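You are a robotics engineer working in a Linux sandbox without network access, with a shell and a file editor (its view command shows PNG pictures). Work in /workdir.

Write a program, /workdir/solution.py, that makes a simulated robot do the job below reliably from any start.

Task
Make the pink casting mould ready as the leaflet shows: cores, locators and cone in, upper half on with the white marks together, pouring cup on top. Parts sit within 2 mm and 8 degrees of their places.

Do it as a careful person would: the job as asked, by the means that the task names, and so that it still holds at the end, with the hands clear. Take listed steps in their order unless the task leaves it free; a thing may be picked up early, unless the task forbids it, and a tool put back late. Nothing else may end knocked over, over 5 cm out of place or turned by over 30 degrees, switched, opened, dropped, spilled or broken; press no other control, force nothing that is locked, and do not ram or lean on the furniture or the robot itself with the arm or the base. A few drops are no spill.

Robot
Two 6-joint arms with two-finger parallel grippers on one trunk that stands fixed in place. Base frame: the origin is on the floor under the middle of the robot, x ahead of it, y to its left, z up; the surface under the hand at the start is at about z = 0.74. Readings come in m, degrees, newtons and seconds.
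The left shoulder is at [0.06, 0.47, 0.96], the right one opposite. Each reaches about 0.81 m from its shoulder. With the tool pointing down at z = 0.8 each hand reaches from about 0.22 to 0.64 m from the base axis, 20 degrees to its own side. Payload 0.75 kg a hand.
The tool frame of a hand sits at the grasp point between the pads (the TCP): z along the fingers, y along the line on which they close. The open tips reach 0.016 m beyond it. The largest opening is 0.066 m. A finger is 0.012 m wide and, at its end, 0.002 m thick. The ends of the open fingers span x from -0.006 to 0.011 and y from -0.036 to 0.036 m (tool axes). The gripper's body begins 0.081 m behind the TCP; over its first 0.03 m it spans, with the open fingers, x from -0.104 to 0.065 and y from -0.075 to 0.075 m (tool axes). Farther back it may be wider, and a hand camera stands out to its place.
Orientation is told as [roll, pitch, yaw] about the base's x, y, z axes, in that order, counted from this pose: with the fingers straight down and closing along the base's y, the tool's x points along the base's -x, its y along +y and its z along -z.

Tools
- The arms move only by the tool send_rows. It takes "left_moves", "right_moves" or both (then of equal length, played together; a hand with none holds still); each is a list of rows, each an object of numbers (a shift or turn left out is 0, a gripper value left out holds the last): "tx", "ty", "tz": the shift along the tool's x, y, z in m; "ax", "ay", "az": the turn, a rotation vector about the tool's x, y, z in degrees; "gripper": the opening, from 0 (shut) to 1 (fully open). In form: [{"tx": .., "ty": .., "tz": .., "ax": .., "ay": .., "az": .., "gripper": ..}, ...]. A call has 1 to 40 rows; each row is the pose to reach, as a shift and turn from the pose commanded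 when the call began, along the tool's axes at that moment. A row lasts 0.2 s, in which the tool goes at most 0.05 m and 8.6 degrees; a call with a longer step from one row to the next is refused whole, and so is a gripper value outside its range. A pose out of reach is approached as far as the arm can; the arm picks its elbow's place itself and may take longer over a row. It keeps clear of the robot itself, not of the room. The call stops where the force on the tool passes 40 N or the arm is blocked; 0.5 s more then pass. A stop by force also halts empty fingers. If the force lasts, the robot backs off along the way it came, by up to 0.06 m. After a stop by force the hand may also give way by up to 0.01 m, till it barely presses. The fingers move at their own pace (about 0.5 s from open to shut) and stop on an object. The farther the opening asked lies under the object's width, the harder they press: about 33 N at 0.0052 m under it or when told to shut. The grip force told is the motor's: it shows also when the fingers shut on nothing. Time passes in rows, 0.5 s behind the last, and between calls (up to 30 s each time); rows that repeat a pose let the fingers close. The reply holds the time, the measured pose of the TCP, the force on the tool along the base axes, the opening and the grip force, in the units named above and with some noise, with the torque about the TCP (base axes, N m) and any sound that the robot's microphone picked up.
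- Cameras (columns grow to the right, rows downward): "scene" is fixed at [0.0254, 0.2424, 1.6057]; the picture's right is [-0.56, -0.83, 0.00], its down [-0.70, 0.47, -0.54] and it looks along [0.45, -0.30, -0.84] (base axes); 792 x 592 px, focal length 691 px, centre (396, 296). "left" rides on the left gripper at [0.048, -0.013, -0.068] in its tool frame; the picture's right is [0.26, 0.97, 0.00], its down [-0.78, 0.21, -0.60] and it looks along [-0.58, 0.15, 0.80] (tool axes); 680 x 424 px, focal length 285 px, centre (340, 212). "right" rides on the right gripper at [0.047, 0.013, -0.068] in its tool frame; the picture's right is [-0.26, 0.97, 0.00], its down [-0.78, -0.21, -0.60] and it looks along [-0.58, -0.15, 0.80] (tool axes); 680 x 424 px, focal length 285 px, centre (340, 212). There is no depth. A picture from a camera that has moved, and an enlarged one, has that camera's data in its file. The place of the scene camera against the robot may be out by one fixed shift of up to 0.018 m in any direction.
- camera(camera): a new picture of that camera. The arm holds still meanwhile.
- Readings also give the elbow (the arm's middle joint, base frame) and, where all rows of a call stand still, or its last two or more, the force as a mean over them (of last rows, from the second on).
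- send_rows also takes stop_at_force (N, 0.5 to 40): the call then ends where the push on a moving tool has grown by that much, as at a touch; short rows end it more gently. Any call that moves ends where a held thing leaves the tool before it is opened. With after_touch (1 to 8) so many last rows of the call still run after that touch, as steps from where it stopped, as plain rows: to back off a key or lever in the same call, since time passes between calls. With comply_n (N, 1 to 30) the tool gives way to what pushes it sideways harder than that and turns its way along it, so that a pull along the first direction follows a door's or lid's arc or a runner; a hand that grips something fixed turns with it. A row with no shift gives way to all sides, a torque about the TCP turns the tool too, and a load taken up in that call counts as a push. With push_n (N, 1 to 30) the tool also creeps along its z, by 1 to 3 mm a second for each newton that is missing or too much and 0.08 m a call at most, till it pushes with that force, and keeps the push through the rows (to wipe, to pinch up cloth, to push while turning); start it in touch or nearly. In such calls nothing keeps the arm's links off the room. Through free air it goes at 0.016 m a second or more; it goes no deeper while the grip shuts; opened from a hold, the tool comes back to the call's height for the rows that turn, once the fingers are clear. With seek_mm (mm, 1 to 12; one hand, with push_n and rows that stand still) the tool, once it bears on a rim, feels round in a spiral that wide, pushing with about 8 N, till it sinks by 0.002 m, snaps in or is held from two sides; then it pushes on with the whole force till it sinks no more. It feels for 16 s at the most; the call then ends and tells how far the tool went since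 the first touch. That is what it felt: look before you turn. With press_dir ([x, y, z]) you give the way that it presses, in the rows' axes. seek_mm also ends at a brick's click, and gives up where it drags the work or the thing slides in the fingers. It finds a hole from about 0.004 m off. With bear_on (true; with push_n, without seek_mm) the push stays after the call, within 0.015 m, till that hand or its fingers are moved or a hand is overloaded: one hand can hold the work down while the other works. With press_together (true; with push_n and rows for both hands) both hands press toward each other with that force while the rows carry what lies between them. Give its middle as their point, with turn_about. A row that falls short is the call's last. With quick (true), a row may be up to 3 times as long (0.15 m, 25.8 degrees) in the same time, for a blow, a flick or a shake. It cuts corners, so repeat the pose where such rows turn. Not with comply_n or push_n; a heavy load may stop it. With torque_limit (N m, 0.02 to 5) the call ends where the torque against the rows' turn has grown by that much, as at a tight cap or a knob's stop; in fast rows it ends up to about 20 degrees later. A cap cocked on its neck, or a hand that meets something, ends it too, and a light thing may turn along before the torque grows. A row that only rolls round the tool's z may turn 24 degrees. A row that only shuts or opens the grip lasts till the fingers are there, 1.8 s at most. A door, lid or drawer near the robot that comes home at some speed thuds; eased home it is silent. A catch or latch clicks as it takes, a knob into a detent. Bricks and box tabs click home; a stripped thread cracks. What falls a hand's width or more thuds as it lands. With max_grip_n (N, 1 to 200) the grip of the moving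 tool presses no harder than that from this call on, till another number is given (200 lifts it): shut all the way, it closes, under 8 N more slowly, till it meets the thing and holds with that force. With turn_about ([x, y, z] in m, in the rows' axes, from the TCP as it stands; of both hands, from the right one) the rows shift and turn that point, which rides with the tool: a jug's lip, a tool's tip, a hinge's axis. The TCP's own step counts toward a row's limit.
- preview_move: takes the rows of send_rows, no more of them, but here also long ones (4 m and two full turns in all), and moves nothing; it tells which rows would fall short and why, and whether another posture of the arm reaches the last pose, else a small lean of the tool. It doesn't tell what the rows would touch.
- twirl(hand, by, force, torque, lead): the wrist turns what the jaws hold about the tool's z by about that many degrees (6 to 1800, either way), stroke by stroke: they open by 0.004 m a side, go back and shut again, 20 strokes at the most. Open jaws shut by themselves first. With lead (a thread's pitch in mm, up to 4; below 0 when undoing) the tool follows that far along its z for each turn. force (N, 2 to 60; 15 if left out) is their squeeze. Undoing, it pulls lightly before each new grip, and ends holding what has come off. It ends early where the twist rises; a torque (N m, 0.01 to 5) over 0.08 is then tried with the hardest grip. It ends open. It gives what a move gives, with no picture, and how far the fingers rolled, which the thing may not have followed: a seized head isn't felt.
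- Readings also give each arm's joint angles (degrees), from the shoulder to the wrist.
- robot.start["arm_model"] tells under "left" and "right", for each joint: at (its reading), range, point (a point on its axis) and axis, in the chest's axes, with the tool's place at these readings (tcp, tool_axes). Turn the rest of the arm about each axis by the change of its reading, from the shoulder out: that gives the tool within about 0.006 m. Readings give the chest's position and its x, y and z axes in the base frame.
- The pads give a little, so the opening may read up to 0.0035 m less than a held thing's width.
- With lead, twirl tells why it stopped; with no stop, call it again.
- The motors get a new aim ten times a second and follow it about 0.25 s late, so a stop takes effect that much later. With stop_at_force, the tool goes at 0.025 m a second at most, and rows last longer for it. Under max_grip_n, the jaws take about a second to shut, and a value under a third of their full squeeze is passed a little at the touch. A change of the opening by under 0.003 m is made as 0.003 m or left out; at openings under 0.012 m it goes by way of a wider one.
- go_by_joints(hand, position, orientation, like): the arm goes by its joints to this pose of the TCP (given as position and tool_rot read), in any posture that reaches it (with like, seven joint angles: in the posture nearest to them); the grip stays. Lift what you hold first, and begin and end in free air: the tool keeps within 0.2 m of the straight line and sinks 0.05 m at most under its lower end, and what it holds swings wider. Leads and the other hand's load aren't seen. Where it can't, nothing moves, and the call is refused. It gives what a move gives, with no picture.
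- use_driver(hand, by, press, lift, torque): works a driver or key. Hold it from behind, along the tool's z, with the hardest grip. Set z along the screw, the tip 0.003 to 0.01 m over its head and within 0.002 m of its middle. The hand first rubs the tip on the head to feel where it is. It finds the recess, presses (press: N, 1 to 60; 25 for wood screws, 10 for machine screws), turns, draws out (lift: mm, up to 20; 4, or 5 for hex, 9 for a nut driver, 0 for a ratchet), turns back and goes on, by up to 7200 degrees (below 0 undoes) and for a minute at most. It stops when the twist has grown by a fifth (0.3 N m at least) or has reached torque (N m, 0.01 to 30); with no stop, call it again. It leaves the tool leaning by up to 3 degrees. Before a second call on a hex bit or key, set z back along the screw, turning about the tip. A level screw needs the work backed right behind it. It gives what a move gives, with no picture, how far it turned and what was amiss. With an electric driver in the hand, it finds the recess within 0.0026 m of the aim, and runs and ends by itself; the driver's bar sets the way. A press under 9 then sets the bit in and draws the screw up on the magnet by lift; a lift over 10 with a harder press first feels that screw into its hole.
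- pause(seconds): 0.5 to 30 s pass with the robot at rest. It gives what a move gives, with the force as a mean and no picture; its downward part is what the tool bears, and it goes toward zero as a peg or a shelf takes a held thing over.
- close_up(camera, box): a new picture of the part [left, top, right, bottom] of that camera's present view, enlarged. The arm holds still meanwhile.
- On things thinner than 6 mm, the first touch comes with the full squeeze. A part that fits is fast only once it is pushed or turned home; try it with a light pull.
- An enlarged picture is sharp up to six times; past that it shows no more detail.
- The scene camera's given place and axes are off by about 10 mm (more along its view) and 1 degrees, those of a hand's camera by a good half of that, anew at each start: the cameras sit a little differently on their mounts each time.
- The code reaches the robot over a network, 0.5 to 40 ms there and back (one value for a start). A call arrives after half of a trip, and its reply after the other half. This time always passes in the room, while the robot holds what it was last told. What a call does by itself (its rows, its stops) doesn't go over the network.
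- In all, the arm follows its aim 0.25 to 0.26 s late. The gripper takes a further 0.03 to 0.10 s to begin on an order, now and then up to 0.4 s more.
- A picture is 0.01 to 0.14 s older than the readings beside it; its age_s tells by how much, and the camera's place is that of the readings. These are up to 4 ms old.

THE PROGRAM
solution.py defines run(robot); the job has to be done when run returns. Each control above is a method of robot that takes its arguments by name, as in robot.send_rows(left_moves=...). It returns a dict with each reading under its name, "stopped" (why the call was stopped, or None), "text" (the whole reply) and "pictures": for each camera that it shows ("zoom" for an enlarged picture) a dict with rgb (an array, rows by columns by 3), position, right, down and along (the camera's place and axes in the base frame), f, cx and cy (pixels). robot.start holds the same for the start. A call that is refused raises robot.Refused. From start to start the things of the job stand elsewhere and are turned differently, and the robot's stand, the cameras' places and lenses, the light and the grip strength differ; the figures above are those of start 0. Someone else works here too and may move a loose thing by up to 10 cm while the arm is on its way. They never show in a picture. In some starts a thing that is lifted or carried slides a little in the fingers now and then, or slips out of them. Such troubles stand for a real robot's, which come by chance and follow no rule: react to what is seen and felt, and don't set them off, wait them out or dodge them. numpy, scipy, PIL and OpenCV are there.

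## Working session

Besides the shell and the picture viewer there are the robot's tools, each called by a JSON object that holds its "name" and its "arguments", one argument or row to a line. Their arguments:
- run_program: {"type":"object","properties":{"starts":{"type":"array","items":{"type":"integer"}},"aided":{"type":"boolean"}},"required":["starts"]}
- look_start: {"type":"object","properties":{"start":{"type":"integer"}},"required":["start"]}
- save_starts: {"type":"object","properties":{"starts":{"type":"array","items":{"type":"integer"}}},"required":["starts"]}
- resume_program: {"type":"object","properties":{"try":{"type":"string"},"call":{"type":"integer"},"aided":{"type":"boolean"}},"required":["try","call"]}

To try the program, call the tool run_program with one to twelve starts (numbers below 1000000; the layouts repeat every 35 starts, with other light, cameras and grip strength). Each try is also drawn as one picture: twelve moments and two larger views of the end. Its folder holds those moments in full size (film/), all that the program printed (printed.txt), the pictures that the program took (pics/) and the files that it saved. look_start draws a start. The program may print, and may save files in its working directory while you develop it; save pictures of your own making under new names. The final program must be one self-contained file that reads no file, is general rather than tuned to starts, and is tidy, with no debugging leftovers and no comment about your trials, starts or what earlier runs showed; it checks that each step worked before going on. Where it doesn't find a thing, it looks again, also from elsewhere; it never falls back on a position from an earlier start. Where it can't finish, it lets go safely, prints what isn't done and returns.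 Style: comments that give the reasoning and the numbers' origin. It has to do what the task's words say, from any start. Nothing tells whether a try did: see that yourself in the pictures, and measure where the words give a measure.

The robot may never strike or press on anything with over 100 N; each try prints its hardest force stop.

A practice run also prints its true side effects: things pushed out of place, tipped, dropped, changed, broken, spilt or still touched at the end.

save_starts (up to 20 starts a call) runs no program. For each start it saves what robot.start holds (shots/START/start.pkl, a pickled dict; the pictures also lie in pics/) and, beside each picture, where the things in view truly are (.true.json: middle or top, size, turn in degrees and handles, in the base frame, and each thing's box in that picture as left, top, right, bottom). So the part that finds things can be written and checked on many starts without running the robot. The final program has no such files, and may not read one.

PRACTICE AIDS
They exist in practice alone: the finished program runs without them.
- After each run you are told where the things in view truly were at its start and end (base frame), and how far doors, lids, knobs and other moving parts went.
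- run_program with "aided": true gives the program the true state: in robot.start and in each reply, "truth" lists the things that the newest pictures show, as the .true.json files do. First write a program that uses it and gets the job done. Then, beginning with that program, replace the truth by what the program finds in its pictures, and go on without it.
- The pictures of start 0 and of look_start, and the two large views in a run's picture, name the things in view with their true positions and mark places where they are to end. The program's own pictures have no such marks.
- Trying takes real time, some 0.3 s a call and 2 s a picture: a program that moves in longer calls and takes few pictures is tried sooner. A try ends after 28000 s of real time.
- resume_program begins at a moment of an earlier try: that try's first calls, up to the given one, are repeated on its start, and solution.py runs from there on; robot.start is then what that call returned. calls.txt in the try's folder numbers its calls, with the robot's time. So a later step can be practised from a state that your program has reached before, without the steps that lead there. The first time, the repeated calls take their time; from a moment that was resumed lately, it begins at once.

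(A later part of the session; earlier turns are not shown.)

```bash
cd /workdir; grep -h TEXT runs/011_*/printed.txt | cut -c1-300; head -64 runs/011_start18/printed.txt | grep -v TEXT | cut -c1-110; grep -v TEXT runs/011_start31/printed.txt | head -40 | cut -c1-110
```

```text
TEXT 5 ["left joints allow a turn about the tool's z of: [180.0, -170.0]"]
TEXT 6 ["right joints allow a turn about the tool's z of: [140.0, -210.0]"]
TEXT 5 ["left joints allow a turn about the tool's z of: [180.0, -170.0]"]
TEXT 6 ["right joints allow a turn about the tool's z of: [110.0, -230.0]"]
1 cone seen 0.91 [ -0.92   1.   -10.6 ] yaw 
   grasp right tilt 5 camup [-0.89 -0.33 -0.26] [-0.89 -0.33 -0.26]
   in hand 1b 0.94 [ 0.98  0.05 -2.57  0.2  -0.99  0.02] gap 25.1
   in hand 1c 0.93 [ 0.02  0.03 -0.06  0.31  0.22  0.03] gap 25.1
   above [-0.24 -0.01  8.18  0.15 -0.05 -0.08] -> [-0.24 -0.01  8.18] 0 tries
   down [ 0.47  0.35  0.85 -0.06 -0.   -0.01] [-1.2, -0.7, 3.2]
   in hand 1d 0.77 [-0.15 -0.02  0.23 -0.78 -1.53 -0.08] gap 25.1
   RESULT cone [-0.12  0.16  0.68 -1.17  1.35  0.  ]
   TRUTH [-0.65  0.36  0.08] 0
2 drop core seen 0.68 [-1.72  0.95 -9.46] yaw -91
   grasp left tilt 5 camdown [0.6  0.07 0.77] [0.6  0.07 0.77]
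   in hand 2b 0.73 [-0.09 -0.19  0.16  2.21  0.85 -0.11] gap 11.9
   in hand 2c 0.75 [ 0.21 -0.03 -0.31  0.02 -0.28 -0.05] gap 11.9
   above [ 0.3   1.07 11.39  0.29 -0.09 -0.07] -> [ 0.01  0.55 11.89] 4 tries
   down [-0.8   1.04  0.79  0.08  0.23  0.12] [-2.7, 4.8, 3.6]
   in hand 2d 0.51 [-0.76  0.08  0.24 -0.3  -4.    0.3 ] gap 11.9
   RESULT drop core [-0.04 -0.09  0.78 -3.03 -2.25 -0.39]
   TRUTH [ 0.75 -1.53  0.01] 0
3 drop core seen 0.69 [ -1.88  -0.46 -10.36] yaw -91
   grasp left tilt 30 camdown [-0.97  0.27  0.37] [-0.97  0.27  0.37]
   in hand 3b 0.66 [-0.73 -0.39 -1.24 -1.45  1.04 -2.78] gap 11.9
   in hand 3c 0.62 [ 0.18 -0.03 -0.18  0.12  0.03 -0.16] gap 11.9
   above [-1.45  0.87 10.87  0.43  0.21 -0.08] -> [ 1.13 -0.67 14.12] 4 tries
   down [ 2.4  -2.69  9.63 -0.97 -0.56  0.16] [0.4, 0.1, 7.7]
   in hand 3d 0.57 [ 0.52 -0.03 -0.75  0.3   3.73  0.52] gap 11.9
   RESULT drop core [ 1.46 -1.75 10.41  2.25  1.22 -0.36]
   TRUTH [-4.94  4.41  5.06] 44
4 drop core seen 0.76 [  3.16  -0.32 -10.48] yaw -92
   grasp left tilt 20 camup [0.65 0.44 1.  ] [0.65 0.44 1.  ]
   in hand 4b 0.69 [-1.31 -0.01 -1.02  0.79 -2.7  -2.5 ] gap 12.200000000000001
   in hand 4c 0.65 [-0.83 -0.03  0.57  0.26 -2.06  0.74] gap 12.200000000000001
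   above [-0.28 -0.11 12.09  0.17 -0.16 -0.15] -> [-0.28 -0.11 12.09] 0 tries
   down [-0.28 -0.14  6.73 -0.42  0.23 -0.31] [-2.0, 2.6, 5.3]
   in hand 4d 0.66 [-0.02 -0.13 -0.63  0.48 -2.15 -0.12] gap 12.200000000000001
   RESULT drop core [-0.18  0.39  7.41  1.47 -0.88  0.02]
   TRUTH [-2.31  0.01  5.72] 22
5 drop core seen 0.68 [  0.92  -0.97 -10.07] yaw 272
   grasp right tilt 0 camdown [ 0.6  -0.21  0.31] [ 0.6  -0.21  0.31]
   in hand 5b 0.78 [ 2.52  0.21 -0.76 -0.62 -0.15  0.12] gap 11.9
   in hand 5c 0.81 [ 0.31  0.06 -0.62  0.11 -0.13  0.93] gap 11.9
   above [-0.06 -0.26 11.78 -0.42  0.18  0.11] -> [-0.06 -0.26 11.78] 0 tries
   down [ 0.91  0.98  7.1   0.43 -0.21 -0.13] [-2.4, -1.4, 9.3]
   in hand 5d 0.77 [ 0.55 -0.19 -1.39 -0.11 -2.57 -1.26] gap 11.9
   RESULT drop core [ 0.86  1.06  8.6   2.05 -2.3   1.14]
   TRUTH [-1.7   1.56  5.14] 16
6 round core seen 0.84 [  0.07   0.37 -10.93] yaw 
   grasp left tilt 5 camup [ 0.38 -0.29  1.05] [ 0.38 -0.29  1.05]
   in hand 6b 0.91 [ 0.44  0.58  0.15 -0.34  1.42 -0.03] gap 13.2
   in hand 6c 0.87 [-0.02 -0.01  0.08  0.1  -0.06  0.01] gap 13.2
   above [-0.79  1.37  8.79  0.5   0.31 -0.01] -> [-0.04 -0.01 10.08] 4 tries
   down [ 2.18 -3.05  8.57 -0.71 -0.52 -0.01] [-2.3, 4.4, 6.0]
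   in hand 6d 0.83 [-0.56 -0.21 -0.25  1.93 -3.27  0.12] gap 13.2
   RESULT round core [ 1.17 -2.    9.07  2.36  1.52  0.02]
   TRUTH [-2.98  3.16  6.21] 31
7 round core seen 0.77 [  1.61  -0.75 -10.95] yaw 
   grasp left tilt 10 camdown [ 0.22 -0.91  0.22] [ 0.22 -0.91  0.22]
   in hand 7b 0.95 [ 0.02  0.94 -1.53  1.1   1.13 -0.18] gap 13.2
   in hand 7c 0.93 [ 0.21 -0.04 -0.26  0.05  0.08 -0.01] gap 13.2
   above [-0.91 -0.15 11.77  0.04  0.16 -0.2 ] -> [-0.51  0.66  9.77] 4 tries
   down [ 0.42  0.08  1.06 -0.06  0.06  0.25] [-2.7, 4.4, -0.4]
   in hand 7d 0.67 [-0.03  0.01  0.28  0.25  0.97 -0.05] gap 13.2
   RESULT round core [ 0.22 -0.05  0.83  0.85  0.32  0.3 ]
mould not seen
1 cone seen 0.97 [  0.46  -0.44 -12.37] yaw 
   grasp left tilt 10 camdown [-2.48  0.33 -2.  ] [ 0.53 -1.1   1.65]
   in hand 1b 0.92 [-0.87 -0.51 -0.18 -0.21 -0.41  0.04] gap 25.1
   in hand 1c 0.91 [ 0.02 -0.02 -0.02 -0.    0.15  0.  ] gap 25.1
   above [ 0.51  0.19  8.99 -0.23 -0.02  0.05] -> [-1.2   0.6   7.75] 4 tries
   down [0.07 0.39 0.86 0.13 0.18 0.04] [-2.1, 2.1, 2.5]
   in hand 1d 0.67 [ 0.09  0.03 -0.26  1.37 -4.51 -0.27] gap 25.1
   RESULT cone [ 0.1  -0.44  1.04 -4.59  0.18  0.17]
   TRUTH [ 0.32 -0.17  0.05] 0
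2 drop core seen 0.70 [  1.46  -2.05 -10.04] yaw -92
   grasp left tilt 5 camdown [-0.14  0.19  0.05] [-0.14  0.19  0.05]
   in hand 2b 0.60 [-0.7  -0.04 -0.67 -0.01  0.69  0.26] gap 11.9
   in hand 2c 0.64 [-0.26  0.15  0.5  -0.36 -0.33 -3.95] gap 11.9
   above [ 0.04 -0.57 13.76 -0.09 -0.2   0.11] -> [ 0.03 -0.44 12.05] 2 tries
   down [-0.01 -0.28  1.45  0.13  0.02 -0.03] [-2.2, -0.5, 2.4]
   in hand 2d 0.47 [ 0.16 -0.04 -0.37  0.12 -0.21 -0.08] gap 11.9
   RESULT drop core [-0.17 -0.43  1.92  0.13 -0.21  0.08]
   TRUTH [-1.21 -1.2   0.12] 0
3 drop core seen 0.75 [-0.95  1.04 -9.75] yaw 270
   grasp left tilt 0 camdown [-0.76 -0.01  0.31] [-0.76 -0.01  0.31]
   in hand 3b 0.75 [ 0.9  -0.67  0.03  0.47  0.36  1.98] gap 11.9
   in hand 3c 0.70 [ 0.05 -0.02 -0.05 -0.02  0.02 -1.74] gap 11.9
   above [-0.78  0.92 11.91 -0.08  0.12  0.24] -> [-0.2  -0.11 12.22] 4 tries
   down [ 0.29 -0.41  6.91 -0.24  0.    0.15] [-3.4, 5.3, 9.2]
   in hand 3d 0.79 [ 0.07  0.04 -1.21 -0.12 -2.86  0.53] gap 11.9
   RESULT drop core [ 0.68 -0.85  8.57 -2.5  -1.74 -0.44]
   TRUTH [ 1.39 -0.57  5.3 ] 13
4 drop core seen 0.66 [ 1.79 -1.75 -9.49] yaw -92
   grasp left tilt 5 camdown [0.02 0.32 1.9 ] [0.02 0.32 1.9 ]
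   in hand 4b 0.65 [-1.52  0.05 -0.8   0.13  0.21  0.06] gap 11.9
   in hand 4c 0.59 [ 0.08  0.01 -0.12 -0.09  0.2  -0.21] gap 11.9
   above [ 0.69 -0.72 13.45 -0.23  0.09 -0.07] -> [-0.11  0.8   8.99] 4 tries
   down [ 0.1   0.4   3.62  0.11 -0.29  0.17] [-0.8, 0.9, 2.9]
   in hand 4d 0.54 [-0.59  0.2   0.5  -0.7  -1.41  0.62] gap 11.9
   RESULT drop core [ 0.12 -0.63  3.14 -1.44 -0.03 -0.34]
   TRUTH [ 3.02  1.77 -0.11] 0
5 drop core seen 0.84 [-0.88  1.47 -9.74] yaw 270
6 round core seen 0.71 [ -0.03  -0.19 -11.02] yaw 
   grasp left tilt 0 camdown [-1.84  2.28 -3.97] [ 0.2  -0.09  3.04]
```

```bash
cd /workdir && ls && wc -l src/*.py exp/*.py && cat src/a_geometry.py src/b_shapes.py
```

```text
build.py
cal1.py
cal2.py
cal3.py
core.py
dev.py
exp
fing.py
geo1.py
lead1.py
lib.py
montage.py
pics
runs
shots
shp.py
solution.py
src
start0
trk.py
truth.py
v
  166 src/a_geometry.py
  119 src/b_shapes.py
  328 src/c_vision.py
  232 src/d_arm.py
   89 src/e_space.py
  145 src/f_plan.py
   42 exp/base.py
   17 exp/cmd.py
   23 exp/e1.py
   19 exp/e2.py
   25 exp/e3.py
   37 exp/e4.py
   21 exp/e5.py
   58 exp/e6.py
   98 exp/e7.py
   17 exp/jm.py
   19 exp/kin.py
   23 exp/rec.py
 1478 total
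import cv2
import numpy as np
from scipy.spatial.transform import Rotation

# ---------------------------------------------------------------------------
# Frames. Lengths are in millimetres and angles in degrees. A frame is a 4 x 4
# matrix; the helpers also take whole arrays of them.
# ---------------------------------------------------------------------------

X, Y, Z = range(3)


def shift(x=0.0, y=0.0, z=0.0):
    x, y, z = np.broadcast_arrays(x, y, z)
    frame = np.tile(np.eye(4), x.shape + (1, 1))
    frame[..., :3, 3] = np.stack([x, y, z], -1)
    return frame


def shift_to(point):
    return shift(*np.moveaxis(np.asarray(point, float), -1, 0))


def about(axis, degrees):
    angle = np.radians(degrees)
    frame = np.tile(np.eye(4), angle.shape + (1, 1))
    a, b = (axis + 1) % 3, (axis + 2) % 3
    frame[..., a, a] = frame[..., b, b] = np.cos(angle)
    frame[..., b, a] = np.sin(angle)
    frame[..., a, b] = -np.sin(angle)
    return frame


def frame_of(point, axes):
    frame = shift_to(point)
    frame[..., :3, :3] = axes
    return frame


def origin(frame):
    return frame[..., :3, 3]


def inverse(frame):
    axes = np.swapaxes(frame[..., :3, :3], -1, -2)
    return frame_of(-(axes @ frame[..., :3, 3:])[..., 0], axes)


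def carry(frame, points):
    """Points given in the frame, in the axes that the frame is given in."""
    return points @ np.swapaxes(frame[..., :3, :3], -1, -2) + frame[..., None, :3, 3]


def nudged(frame, step):
    """The frame shifted by step[:3] and turned about its origin by step[3:]."""
    step = np.asarray(step, float)
    turn = Rotation.from_rotvec(step[..., 3:], degrees=True).as_matrix()
    return frame_of(origin(frame) + step[..., :3], turn @ frame[..., :3, :3])


def step_between(start, end):
    """The step that nudges the one frame onto the other."""
    turn = end[..., :3, :3] @ np.swapaxes(start[..., :3, :3], -1, -2)
    turn = Rotation.from_matrix(turn).as_rotvec(degrees=True)
    return np.concatenate([origin(end) - origin(start), turn], -1)


def length(vectors):
    return np.linalg.norm(vectors, axis=-1)


def unit(vectors):
    return vectors / np.maximum(length(vectors), 1e-9)[..., None]


def level(degrees):
    """The level unit vector with this heading."""
    angle = np.radians(degrees)
    return np.stack([np.cos(angle), np.sin(angle), 0 * angle], -1)


def heading(vectors):
    return np.degrees(np.arctan2(vectors[..., Y], vectors[..., X]))


def angle_between(a, b):
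    return np.degrees(np.arccos(np.clip((unit(a) * unit(b)).sum(-1), -1, 1)))


def wrapped(degrees):
    return (degrees + 180) % 360 - 180


def lean(frame):
    """How far the frame's z is from pointing up."""
    return np.degrees(np.arccos(np.clip(frame[..., Z, Z], -1, 1)))


def grid(*ranges):
    """Every combination of the ranges, as one flat array for each of them."""
    return [values.ravel() for values in np.meshgrid(*ranges, indexing="ij")]


# ---------------------------------------------------------------------------
# Kinematics. The six joints are waist, shoulder, elbow, forearm roll, wrist
# pitch and wrist roll; the lengths and ranges are those of the robot's arm model.
# ---------------------------------------------------------------------------

SHOULDERS = {"left": np.array([60.0, 470, 960]), "right": np.array([60.0, -470, 960])}
UPPER_ARM = np.array([60.0, 0, 300])
FOREARM = 300.0
WRIST_TO_TCP = 200.0
FINGERS_DOWN = about(Y, 180.0)
# The wrist is kept bent, away from its singularity, and all joints some degrees
# inside their ranges, since the command has to run ahead of the joint.
LOWEST_ANGLES = np.array([-120, -60, -59, -150, 10, -168.0])
HIGHEST_ANGLES = np.array([120, 66, 80, 150, 118, 168.0])


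def links(side, angles):
    """Frames after each of the six joints, and that of the TCP."""
    offsets = [SHOULDERS[side], (0, 0, 0), UPPER_ARM, (FOREARM, 0, 0), (0, 0, 0), (0, 0, 0)]
    frames = [np.eye(4)]
    for joint, (offset, axis) in enumerate(zip(offsets, (Z, Y, Y, X, Y, X))):
        frames.append(frames[-1] @ shift(*offset) @ about(axis, angles[..., joint]))
    return frames[1:] + [frames[-1] @ shift(WRIST_TO_TCP) @ about(Y, 90.0)]


def tcp_of(side, angles):
    return links(side, angles)[-1]


def angles_of(side, tcp):
    """Joint angles, elbow up, for a pose of the TCP; out of reach the arm is straight."""
    wrist = origin(tcp) - WRIST_TO_TCP * tcp[..., :3, Z] - SHOULDERS[side]
    out, up, span, upper = length(wrist[..., :2]), wrist[..., Z], length(wrist), length(UPPER_ARM)
    bend = np.clip((upper**2 + span**2 - FOREARM**2) / (2 * upper * span), -1, 1)
    rise = np.arctan2(up, out) + np.arccos(bend)
    waist = heading(wrist)
    shoulder = np.degrees(np.arctan2(UPPER_ARM[Z], UPPER_ARM[X]) - rise)
    droop = -np.degrees(np.arctan2(up - upper * np.sin(rise), out - upper * np.cos(rise)))
    rest = about(Y, -droop) @ about(Z, -waist) @ tcp @ about(Y, -90.0)
    twists = np.degrees([np.arctan2(rest[..., Y, X], -rest[..., Z, X]),
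                         np.arccos(np.clip(rest[..., X, X], -1, 1)),
                         np.arctan2(rest[..., X, Y], rest[..., X, Z])])
    return np.stack([waist, shoulder, droop - shoulder, *twists], -1)


def gravity_torques(side, angles, load):
    """Torque of the weight on each joint in N m, for links of about 0.75 kg and a load in kg."""
    frames = links(side, angles)
    at = [origin(frame) / 1000 for frame in frames]
    masses = [(1, 0.8, (at[1] + at[2]) / 2), (2, 0.75, (at[2] + at[3]) / 2),
              (4, 0.75, at[3] + 0.4 * (at[6] - at[3])), (4, load, at[6])]
    torques = np.zeros(np.shape(angles))
    for joint, axis in ((1, Y), (2, Y), (3, X), (4, Y)):
        for last_joint, mass, centre in masses:
            if joint <= last_joint:
                moment = np.cross(centre - at[joint], [0, 0, -9.8 * mass])
                torques[..., joint] += (moment * frames[joint][..., :3, axis]).sum(-1)
    return torques


def hand_frame(point, yaw, pitch):
    """A hand whose fingers close along a level line; pitch swings them away from the camera."""
    return shift_to(point) @ about(Z, yaw) @ about(Y, -np.asarray(pitch, float)) @ FINGERS_DOWN


# ---------------------------------------------------------------------------
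# Shapes, as measured in enlarged pictures. A part's frame lies in the middle of
# its foot, with z towards its top.
# ---------------------------------------------------------------------------

TABLE_TOP, BOARD_TOP, MOULD_TOP = 740.0, 752.0, 772.0
MOULD_RADIUS, MOULD_THICKNESS = 89.8, 20.0


class Solid:
    """A stack of rings, with points along its edges to compare with a picture."""

    def __init__(self, rings, spacing=1.2):
        rings = np.asarray(rings, float)
        self.corners = rings.reshape(-1, 3)
        beside = np.roll(rings, -1, 1)
        walls = unit(np.cross(beside[1:] - rings[:-1], rings[1:] - beside[:-1]))
        lid = np.tile([0, 0, 1.0], (1, rings.shape[1], 1))
        faces = np.concatenate([-lid, walls, lid])
        # Each edge, by its two ends and the normals of the two faces that meet in it.
        around = np.stack([rings, beside, faces[:-1], faces[1:]], -2).reshape(-1, 4, 3)
        along = np.stack([rings[:-1], rings[1:], walls, np.roll(walls, 1, 1)], -2).reshape(-1, 4, 3)
        edges = np.concatenate([around, along])
        span = edges[:, 1] - edges[:, 0]
        counts = np.maximum(np.round(length(span) / spacing), 1).astype(int)
        share = np.concatenate([(np.arange(count) + 0.5) / count for count in counts])
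        which = np.repeat(np.arange(len(edges)), counts)
        self.points = edges[which, 0] + share[:, None] * span[which]
        self.spans = span[which] / counts[which, None]
        self.faces = edges[which, 2:]
        self.sharp = angle_between(self.faces[:, 0], self.faces[:, 1]) > 46

    def outline(self, eye):
        """The edge points that show from there: the silhouette and the sharp creases."""
        facing = (self.faces * (eye - self.points)[:, None]).sum(-1) > 0
        shown = (facing[:, 0] != facing[:, 1]) | (facing[:, 0] & self.sharp)
        return self.points[shown], self.spans[shown]


class Assembly:
    """Several solids that are fitted as one."""

    def __init__(self, solids):
        self.solids = solids
        self.corners = np.concatenate([solid.corners for solid in solids])

    def outline(self, eye):
        return map(np.concatenate, zip(*(solid.outline(eye) for solid in self.solids)))


def turned_solid(profile, spacing=1.2):
    """A body of revolution from its (radius, height) pairs."""
    circle = level(np.arange(0, 360, 11.25))
    return Solid([circle * radius + [0, 0, height] for radius, height in profile], spacing)


def finger(side, gap, back):
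    """The last `back` mm of one finger. The hand's frame lies between the two tips."""
    tip = np.array([[-5, 0, 0], [5, 0, 0], [5, 1.5, 0], [-5, 1.5, 0.0]])
    at_25 = np.array([[-13, 2.2, -25], [10.5, 2.2, -25], [10.5, 11.7, -25], [-13, 12, -25.0]])
    rings = np.array([tip + (at_25 - tip) * back / 25, tip]) + [0, gap / 2, 0]
    return (rings * [1, side, 1])[:, ::side]


ROUND_HOLES = [(56.0, bearing) for bearing in (0, 90, 180, 270)]
DROP_HOLES = [(52.0, bearing) for bearing in (45, 135, 225, 315)]
LOCATOR_HOLES = [(77.0, bearing) for bearing in (20, 160, 250)]
DROP_SECTION = np.vstack([6.5 * level(np.arange(-120, 121, 40.0)), [[-11.5, 0.8, 0], [-11.5, -0.8, 0]]])


class Kind:
    """A kind of part: its shape, where it goes, and how it can rest and be held.

    seats: its places in the lower half's frame. grip_height: where the fingers take it, high
    enough to leave them over the hole. rests: the (lean, spin) pairs in which it lies still.
    keyed: its heading matters. two_ended: both ends are alike.
    """

    def __init__(self, name, solid, holes, depth, grip_height, rests=(), keyed=False,
                 two_ended=False):
        self.name, self.solid, self.depth = name, solid, depth
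        self.seats = [about(Z, float(bearing)) @ shift(out, 0, -depth) for out, bearing in holes]
        self.rests, self.keyed, self.two_ended = [(0, 0), *rests], keyed, two_ended
        self.grip_height = grip_height
        self.height = solid.corners[:, Z].max()
        self.radius = length(solid.corners[:, :2]).max()
        self.middle = np.array([0, 0, self.height / 2])

    def flipped(self, frame):
        return frame @ shift(z=self.height) @ about(X, 180.0)

    def resting(self, point, yaw, tip, spin=0.0):
        """The frame of such a part, tipped over and spun, that rests on this point."""
        turned = about(Z, yaw) @ about(Y, np.asarray(tip, float)) @ about(Z, np.asarray(spin, float))
        turned = turned @ shift_to(-self.middle)
        lowest = carry(turned, self.solid.corners)[..., Z].min(-1)
        return shift_to(point) @ shift(z=-lowest) @ turned


DOME = [(7 * np.cos(angle), 13 + 7 * np.sin(angle)) for angle in np.radians([0, 18, 36, 54, 72, 86])]
CONE = Kind("cone", turned_solid([(12, 0), (13, 1), (13, 13.9), (2, 24)]), [(0, 0)], 6, 12.5,
            [(90, 0), (137, 0)])
DROP = Kind("drop core", Solid([DROP_SECTION * size + [0, 0, height]
                                for size, height in ((0.8, 0), (1, 2.1), (1, 19.9), (0.8, 22))]),
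            DROP_HOLES, 10, 17, [(90, spin) for spin in (-120.6, -100, -60, -20, 20, 60, 100, 120.6)],
            keyed=True, two_ended=True)
ROUND = Kind("round core", turned_solid([(5.6, 0), (7, 2.3), (7, 19.7), (5.6, 22)]), ROUND_HOLES,
             10, 17, [(90, 0)], two_ended=True)
LOCATOR = Kind("locator", turned_solid([(6, 0), (7, 1), *DOME]), LOCATOR_HOLES, 6, 12.3, [(90, 0)])
UPPER = Kind("upper half", Assembly([turned_solid([(MOULD_RADIUS, 0), (MOULD_RADIUS, 20)], 4),
                                     turned_solid([(18, 20), (18, 42), (12, 42.01), (12, 41)])]),
             [(0, 0)], 0, 31, keyed=True)
CUP = Kind("pouring cup", Assembly([turned_solid([(10.8, 0), (11.8, 1), (11.8, 11)]),
                                    turned_solid([(16, 14), (16, 16), (26, 36), (26, 46),
                                                  (24, 46.01), (24, 45)])]),
           [(0, 0)], -28, 41, [(67, 0), (180, 0)])
LEAFLET_ORDER = [CONE, DROP, ROUND, LOCATOR, UPPER, CUP]
```

```bash
cd /workdir && cat src/c_vision.py
```

```text
# ---------------------------------------------------------------------------
# Pictures
# ---------------------------------------------------------------------------

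def blurred(image, sigma):
    return cv2.GaussianBlur(image, (0, 0), sigma)


def sample(image, pixels, outside=0):
    pixels = np.asarray(pixels, np.float32)
    table = pixels.reshape(len(pixels), -1, 2)
    values = cv2.remap(image, table, None, cv2.INTER_LINEAR, borderValue=[outside] * 4)
    return values.reshape(pixels.shape[:-1] + image.shape[2:])


class View:
    """A picture and where it was taken from; the camera's axes are right, down and along."""

    def __init__(self, picture, place):
        self.rgb = picture["rgb"]
        self.focal = picture["f"]
        self.middle = np.array([picture["cx"], picture["cy"]]) - 0.5
        self.place = place
        self.free = np.ones(self.rgb.shape[:2], np.uint8)
        self.edge_maps = {}

    @property
    def eye(self):
        return origin(self.place)

    def pixels(self, points):
        seen = (points - self.eye) @ self.place[:3, :3]
        return seen[..., :2] / np.maximum(seen[..., 2:], 1) * self.focal + self.middle

    def rays(self, pixels):
        slopes = (np.asarray(pixels) - self.middle) / self.focal
        return unit(np.concatenate([slopes, 1 + 0 * slopes[..., :1]], -1) @ self.place[:3, :3].T)

    def on_plane(self, pixels, height):
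        rays = self.rays(pixels)
        return self.eye + rays * (height - self.eye[Z]) / np.minimum(rays[..., Z:], -1e-3)

    def scale(self, point):
        """Pixels to the millimetre at that point."""
        return self.focal / np.maximum((point - self.eye) @ self.place[:3, Z], 1)

    def cover(self, corners, margin=0):
        """Mask of the pixels that the hull of these points covers."""
        mask = np.zeros_like(self.free)
        hull = cv2.convexHull(np.clip(self.pixels(corners), -2e4, 2e4).round().astype(np.int32))
        cv2.fillConvexPoly(mask, hull, 1)
        if margin >= 1:
            cv2.polylines(mask, [hull], True, 1, 2 * int(margin))
        return mask

    def hide(self, corners, margin):
        self.free &= 1 - self.cover(corners, margin)

    def shows(self, points):
        return sample(self.free, self.pixels(points)) > 0

    def normals(self, points, spans):
        """Normals and lengths of small pieces of edge in the picture."""
        along = self.pixels(points + spans / 2) - self.pixels(points - spans / 2)
        return unit(np.stack([along[:, 1], -along[:, 0]], -1)), length(along)

    def slopes(self, points, normals, pivot):
        """How far each point goes along its normal for a nudge about the pivot, in pixels."""
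        seen = (points - self.eye) @ self.place[:3, :3]
        inward = -(normals * seen[:, :2]).sum(1) / seen[:, 2]
        pull = (np.c_[normals, inward] * self.focal / seen[:, 2:]) @ self.place[:3, :3].T
        return np.c_[pull, np.radians(np.cross(points - pivot, pull))]

    def edges(self, width):
        """Edge direction as a double-angle vector, of about the same size for faint and strong
        edges, since polished steel mirrors the wood and hardly stands out from it."""
        if 0 not in self.edge_maps:
            shades = np.log(blurred(self.rgb.astype(np.float32), 1.1) + 20)
            down, right = np.gradient(shades, axis=(0, 1))
            xx, yy, xy = (right * right).sum(2), (down * down).sum(2), (right * down).sum(2)
            around = blurred(xx + yy, 2.5) + 0.012**2
            self.edge_maps[0] = np.dstack([xx - yy, 2 * xy]) / around[..., None] / 2
        if width not in self.edge_maps:
            self.edge_maps[width] = blurred(self.edge_maps[0], width) * np.hypot(1, width / 1.2)
        return self.edge_maps[width]


# ---------------------------------------------------------------------------
# Fitting a solid to the edges in pictures
# ---------------------------------------------------------------------------

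TRIALS = np.random.default_rng(0).normal(size=(400, 6))


def edge_tables(solid, frame, views, pivot, reach):
    """For the outline's points: the edge strength along their normals, how a nudge moves
    them along that table, and their weights. `reach` is the search's width in mm."""
    tables, slopes, weights = [], [], []
    for view in views:
        points, spans = solid.outline(carry(inverse(frame), view.eye[None])[0])
        points, spans = carry(frame, points), spans @ frame[:3, :3].T
        shown = view.shows(points) if len(points) else []
        if np.sum(shown) < 5:
            continue
        points, spans = points[shown], spans[shown]
        normals, sizes = view.normals(points, spans)
        scale = view.scale(pivot)
        pitch = max(reach * scale / 20, 0.3)
        line = view.pixels(points)[:, None] + np.arange(-20, 21)[:, None] * pitch * normals[:, None]
        width = 0 if pitch < 0.8 else 2 ** int(np.log2(pitch * 1.5))
        doubled = np.c_[normals[:, 0]**2 - normals[:, 1]**2, 2 * normals[:, 0] * normals[:, 1]]
        tables.append((sample(view.edges(width), line) * doubled[:, None]).sum(-1).clip(-0.2, 1))
        slopes.append(view.slopes(points, normals, pivot) / pitch)
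        weights.append(sizes / scale)
    if not tables:
        return None
    return np.concatenate(tables), np.concatenate(slopes), np.concatenate(weights)


def fit_solid(solid, frame, views, freedom, rounds=5, shrink=0.5):
    """Move the frame till the outline lies on edges; gives the frame and the share that does.

    Each row of `freedom` is a nudge, about the solid's middle, by which the frame may be off.
    Many nudges are tried at once, and the search then narrows around the best of them.
    """
    middle = shift_to(solid.corners.mean(0))
    pose, spread, score = frame @ middle, np.asarray(freedom, float), 0.0
    size = length(solid.corners - origin(middle)).max()
    for _ in range(rounds):
        reach = 2.5 * length(np.sqrt((spread**2).sum(0)) * np.repeat([0.7, size / 100], 3))
        found = edge_tables(solid, pose @ inverse(middle), views, origin(pose), reach)
        if found is None:
            return frame, 0.0
        tables, slopes, weights = found
        starts = np.arange(len(tables)) * 41
        best, width = np.zeros(6), spread
        for _ in range(3):
            steps = np.vstack([best, best + TRIALS[:, :len(width)] @ width])
            places = (steps @ slopes.T + 20.5).clip(0, 40).astype(int) + starts
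            scores = tables.ravel()[places] @ weights / weights.sum()
            leaders = steps[np.argsort(-scores)[:12]]
            best, score = leaders[0], scores.max()
            _, sizes, axes = np.linalg.svd(np.vstack([(leaders - best) / 4, width / 4]), False)
            width = (sizes[:, None] * axes)[:len(spread)]
        pose, spread = nudged(pose, best), spread * shrink
    return pose @ inverse(middle), score


# ---------------------------------------------------------------------------
# The lower half. Its frame lies in the middle of its top, with x towards the
# white mark. Its engraving gives the camera's place to about 0.1 mm.
# ---------------------------------------------------------------------------

WHITE_MARK = np.array([[77, -8, 0], [77, 8, 0], [89.5, 0, 0.0]])
RIM, RECESS, RAY = range(3)


def engraving():
    """Dark discs (middle, radius) and grooves (start, end, width, kind) in the top."""
    discs, grooves, middle = [(np.zeros(3), 20.0)], [], np.zeros(3)
    for holes, radius in ((ROUND_HOLES, 11.1), (DROP_HOLES, 9.6), (LOCATOR_HOLES, 7.3)):
        discs += [(out * level(bearing), radius) for out, bearing in holes]
    for out, bearing in ROUND_HOLES + DROP_HOLES:
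        grooves.append((middle, out * level(bearing), 3.7, RECESS))
    for out, bearing in DROP_HOLES:
        for angle in np.linspace(-140, 140, 19):
            start, reach = out * level(bearing), 19.5 + 4 * np.cos(np.radians(angle))
            grooves.append((start, start + reach * level(bearing + angle), 2.0, RAY))
    return discs, grooves


def engraved_depth(points):
    """How far inside the engraving these points lie; below zero outside it."""
    discs, grooves = engraving()
    depths = [radius - length(points - middle) for middle, radius in discs]
    for start, end, width, _ in grooves:
        share = ((points - start) @ (end - start) / length(end - start)**2).clip(0, 1)
        depths.append(width / 2 - length(points - start - share[..., None] * (end - start)))
    return np.max(depths, 0)


def engraving_edges():
    """Points on the edges, their normals towards the brighter side, and their kinds."""
    discs, grooves = engraving()
    circle = level(np.arange(0, 360, 3.0))
    edges = [(MOULD_RADIUS * way, -way, RIM) for way in circle]
    for middle, radius in discs:
        circle = level(np.linspace(0, 360, int(2.4 * radius), endpoint=False))
        edges += [(middle + radius * way, way, RECESS) for way in circle if radius != 9.6]
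    for start, end, width, kind in grooves:
        way = unit(end - start)
        for out in (13, length(end - start) - 1.5) if kind == RAY else np.arange(23, 44, 4.5):
            for normal in level(heading(way) + np.array([-90, 90])):
                edges.append((start + out * way + width / 2 * normal, normal, kind))
    points, normals, kinds = map(np.array, zip(*edges))
    open_side = engraved_depth(points + 0.8 * normals) < -0.3
    return points[open_side], normals[open_side], kinds[open_side]


def flat_grid(half, pitch):
    steps = np.arange(-half, half + pitch / 2, pitch)
    return np.stack([*np.meshgrid(steps, steps), np.zeros((len(steps),) * 2)], -1)


ENGRAVING_EDGES = engraving_edges()
DISC_PICTURE = (MOULD_RADIUS + 0.5 - length(flat_grid(100, 1))).clip(0, 1).astype(np.float32)
ENGRAVING_PICTURE = (engraved_depth(flat_grid(100, 1)) + 0.5).clip(0, 1).astype(np.float32)


def pinkness(rgb):
    """Above zero on the mould: more red over green than wood or brass has."""
    shades = np.log(rgb.astype(np.float32) + 6)
    red, yellow = shades[..., 0] - shades[..., 1], shades[..., 1] - shades[..., 2]
    return np.minimum(red - 0.3, red - yellow - 0.08)


def from_above(view, frame, half, pitch):
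    """The frame's x-y plane as seen from above, and where the picture shows it."""
    pixels = view.pixels(carry(frame, flat_grid(half, pitch)))
    return sample(blurred(view.rgb, 0.7), pixels), sample(view.free, pixels) > 0


def match_engraving(view, frame, span, turns):
    """The best place and turn of the engraving near the frame, to a millimetre or two."""
    image, shown = from_above(view, frame, 100 + span, 1)
    pink = (pinkness(image) > 0) & (image[..., 0] > 25) & shown
    red = image[..., 0].astype(np.float32) * pink
    bright = cv2.dilate(cv2.blur(red, (3, 3)), np.ones((31, 31), np.uint8))
    dark = ((bright - red) / (bright + 1) / 0.4).clip(0, 1) * pink
    other = ~pink & shown & (image[..., 0] > 90)
    outline = cv2.matchTemplate((1.0 * pink - other).astype(np.float32), DISC_PICTURE - 0.5,
                                cv2.TM_CCORR)
    pattern = blurred((dark - 0.25 * pink).astype(np.float32), 1.5)
    matches = []
    for turn in turns:
        template = cv2.warpAffine(ENGRAVING_PICTURE - 0.25 * DISC_PICTURE,
                                  cv2.getRotationMatrix2D((100, 100), -float(turn), 1), (201, 201))
        scores = cv2.matchTemplate(pattern, template, cv2.TM_CCORR) + outline / 6
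        _, score, _, (column, row) = cv2.minMaxLoc(scores)
        matches.append((score, column - span, row - span, turn))
    _, x, y, turn = max(matches)
    return frame @ shift(x, y) @ about(Z, float(turn))


def track_engraving(view, frame, reaches=(5, 4, 3, 1.5, 0.8, 0.6)):
    """The lower half's frame and its covariance from the edges near a guess, or None."""
    image = blurred(view.rgb, 0.6).astype(np.float32)
    shade, pink = image[..., 0] - 0.5 * image[..., 1], pinkness(image)
    along = np.linspace(-1, 1, 25)
    for reach in reaches:
        # The rays stand 3 mm apart, so they join in only once the guess is close.
        marks, outward, kinds = ENGRAVING_EDGES
        used = ((kinds != RAY) | (reach < 1)) & view.shows(carry(frame, marks))
        if used.sum() < 40:
            return None
        marks, outward, kinds = marks[used], outward[used] @ frame[:3, :3].T, kinds[used]
        points = carry(frame, marks)
        pixels = view.pixels(points)
        normals, _ = view.normals(points, np.cross(frame[:3, Z], outward))
        scales = ((view.pixels(points + 0.1 * outward) - pixels) * normals).sum(1) * 10
        normals, scales = normals * np.sign(scales)[:, None], abs(scales)
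        half = np.maximum(scales * reach, 1.5)
        line = pixels[:, None] + (half[:, None] * along)[..., None] * normals[:, None]
        ahead = 0.75 * normals[:, None]
        high, low = sample(shade, line + ahead), sample(shade, line - ahead)
        on_pink = ((sample(pink, line + 2 * ahead) > 0) & (sample(view.free, line) > 0)
                   & ((sample(pink, line - 2 * ahead) > 0) | (kinds == RIM)[:, None]))
        rise = high - low
        rows, peak = np.arange(len(rise)), (rise * on_pink * (1 - 0.3 * along**2)).argmax(1)
        peak = peak.clip(1, 23)
        before, top, after = (rise[rows, peak + step] for step in (-1, 0, 1))
        between = (0.5 * (before - after) / np.minimum(before - 2 * top + after, -1e-6)).clip(-1, 1)
        found = (on_pink[rows, peak] & (top >= np.maximum(before, after))
                 & (top > 0.04 * (high + low + 10)[rows, peak]) & ((kinds != RAY) | (scales > 0.9)))
        if found.sum() < 30:
            return None
        targets = (pixels + (half * (along[peak] + between / 12))[:, None] * normals)[found]
        for _ in range(4):
            points = carry(frame, marks[found])
            misses = ((view.pixels(points) - targets) * normals[found]).sum(1)
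            slopes = view.slopes(points, normals[found], origin(frame))
            weighted = slopes.T / (1 + (misses / (0.2 * half[found]))**2)
            certainty = weighted @ slopes + np.diag([1e-3] * 3 + [1e-2] * 3)
            frame = nudged(frame, -np.linalg.solve(certainty, weighted @ misses))
    close = (abs(misses) < np.maximum(0.6, 0.25 * scales[found])).sum()
    if close < max(40, 0.25 * (used.sum() - ((kinds == RAY) & (scales <= 0.9)).sum())):
        return None
    return frame, np.linalg.inv(certainty)


def mark_evidence(view, frame):
    """How well the white mark and the locator holes, which break the symmetry, fit the frame."""
    spots = [out * level(bearing) for out, bearing in LOCATOR_HOLES] + [WHITE_MARK.mean(0)]
    points = carry(frame, np.array(spots))
    beside = carry(frame, np.array([carry(about(Z, 11.0), spot[None])[0] for spot in spots]))
    green = blurred(view.rgb[..., 1], 1).astype(np.float32) + 6
    ratio = np.log(sample(green, view.pixels(points), 1) / sample(green, view.pixels(beside), 1))
    return ((ratio * [-1, -1, -1, 1] / 0.4).clip(-1, 1) - 0.5) @ (view.shows(points) * 1.0)


def pink_discs(view):
    """Middles of the two places in the picture that look most like a mould half."""
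    table = shift(450, -50, MOULD_TOP)
    image, shown = from_above(view, table, 500, 4)
    pink = (pinkness(image) > 0) & (image[..., 0] > 25) & shown
    disc = cv2.resize(DISC_PICTURE, (51, 51), interpolation=cv2.INTER_AREA)
    votes = cv2.filter2D((pink - 0.7 * (shown & ~pink)).astype(np.float32), -1, disc / disc.sum())
    middles = []
    for _ in range(2):
        _, share, _, (column, row) = cv2.minMaxLoc(votes)
        if share > 0.25:
            middles.append(origin(table) + [4 * column - 500, 4 * row - 500, 0])
        cv2.circle(votes, (column, row), 35, 0, -1)
    return middles


def find_lower_half(view):
    """The lower half's frame and covariance, wherever in the picture it is, or None."""
    for middle in pink_discs(view):
        found = track_engraving(view, match_engraving(view, shift_to(middle), 30, range(0, 90, 5)))
        if found:
            quarters = [found[0] @ about(Z, 90.0 * quarter) for quarter in range(4)]
            evidence = [mark_evidence(view, frame) for frame in quarters]
            if np.diff(sorted(evidence))[-1] > 0.6:
                return track_engraving(view, quarters[np.argmax(evidence)], (1.5, 0.8, 0.6))
    return None
```

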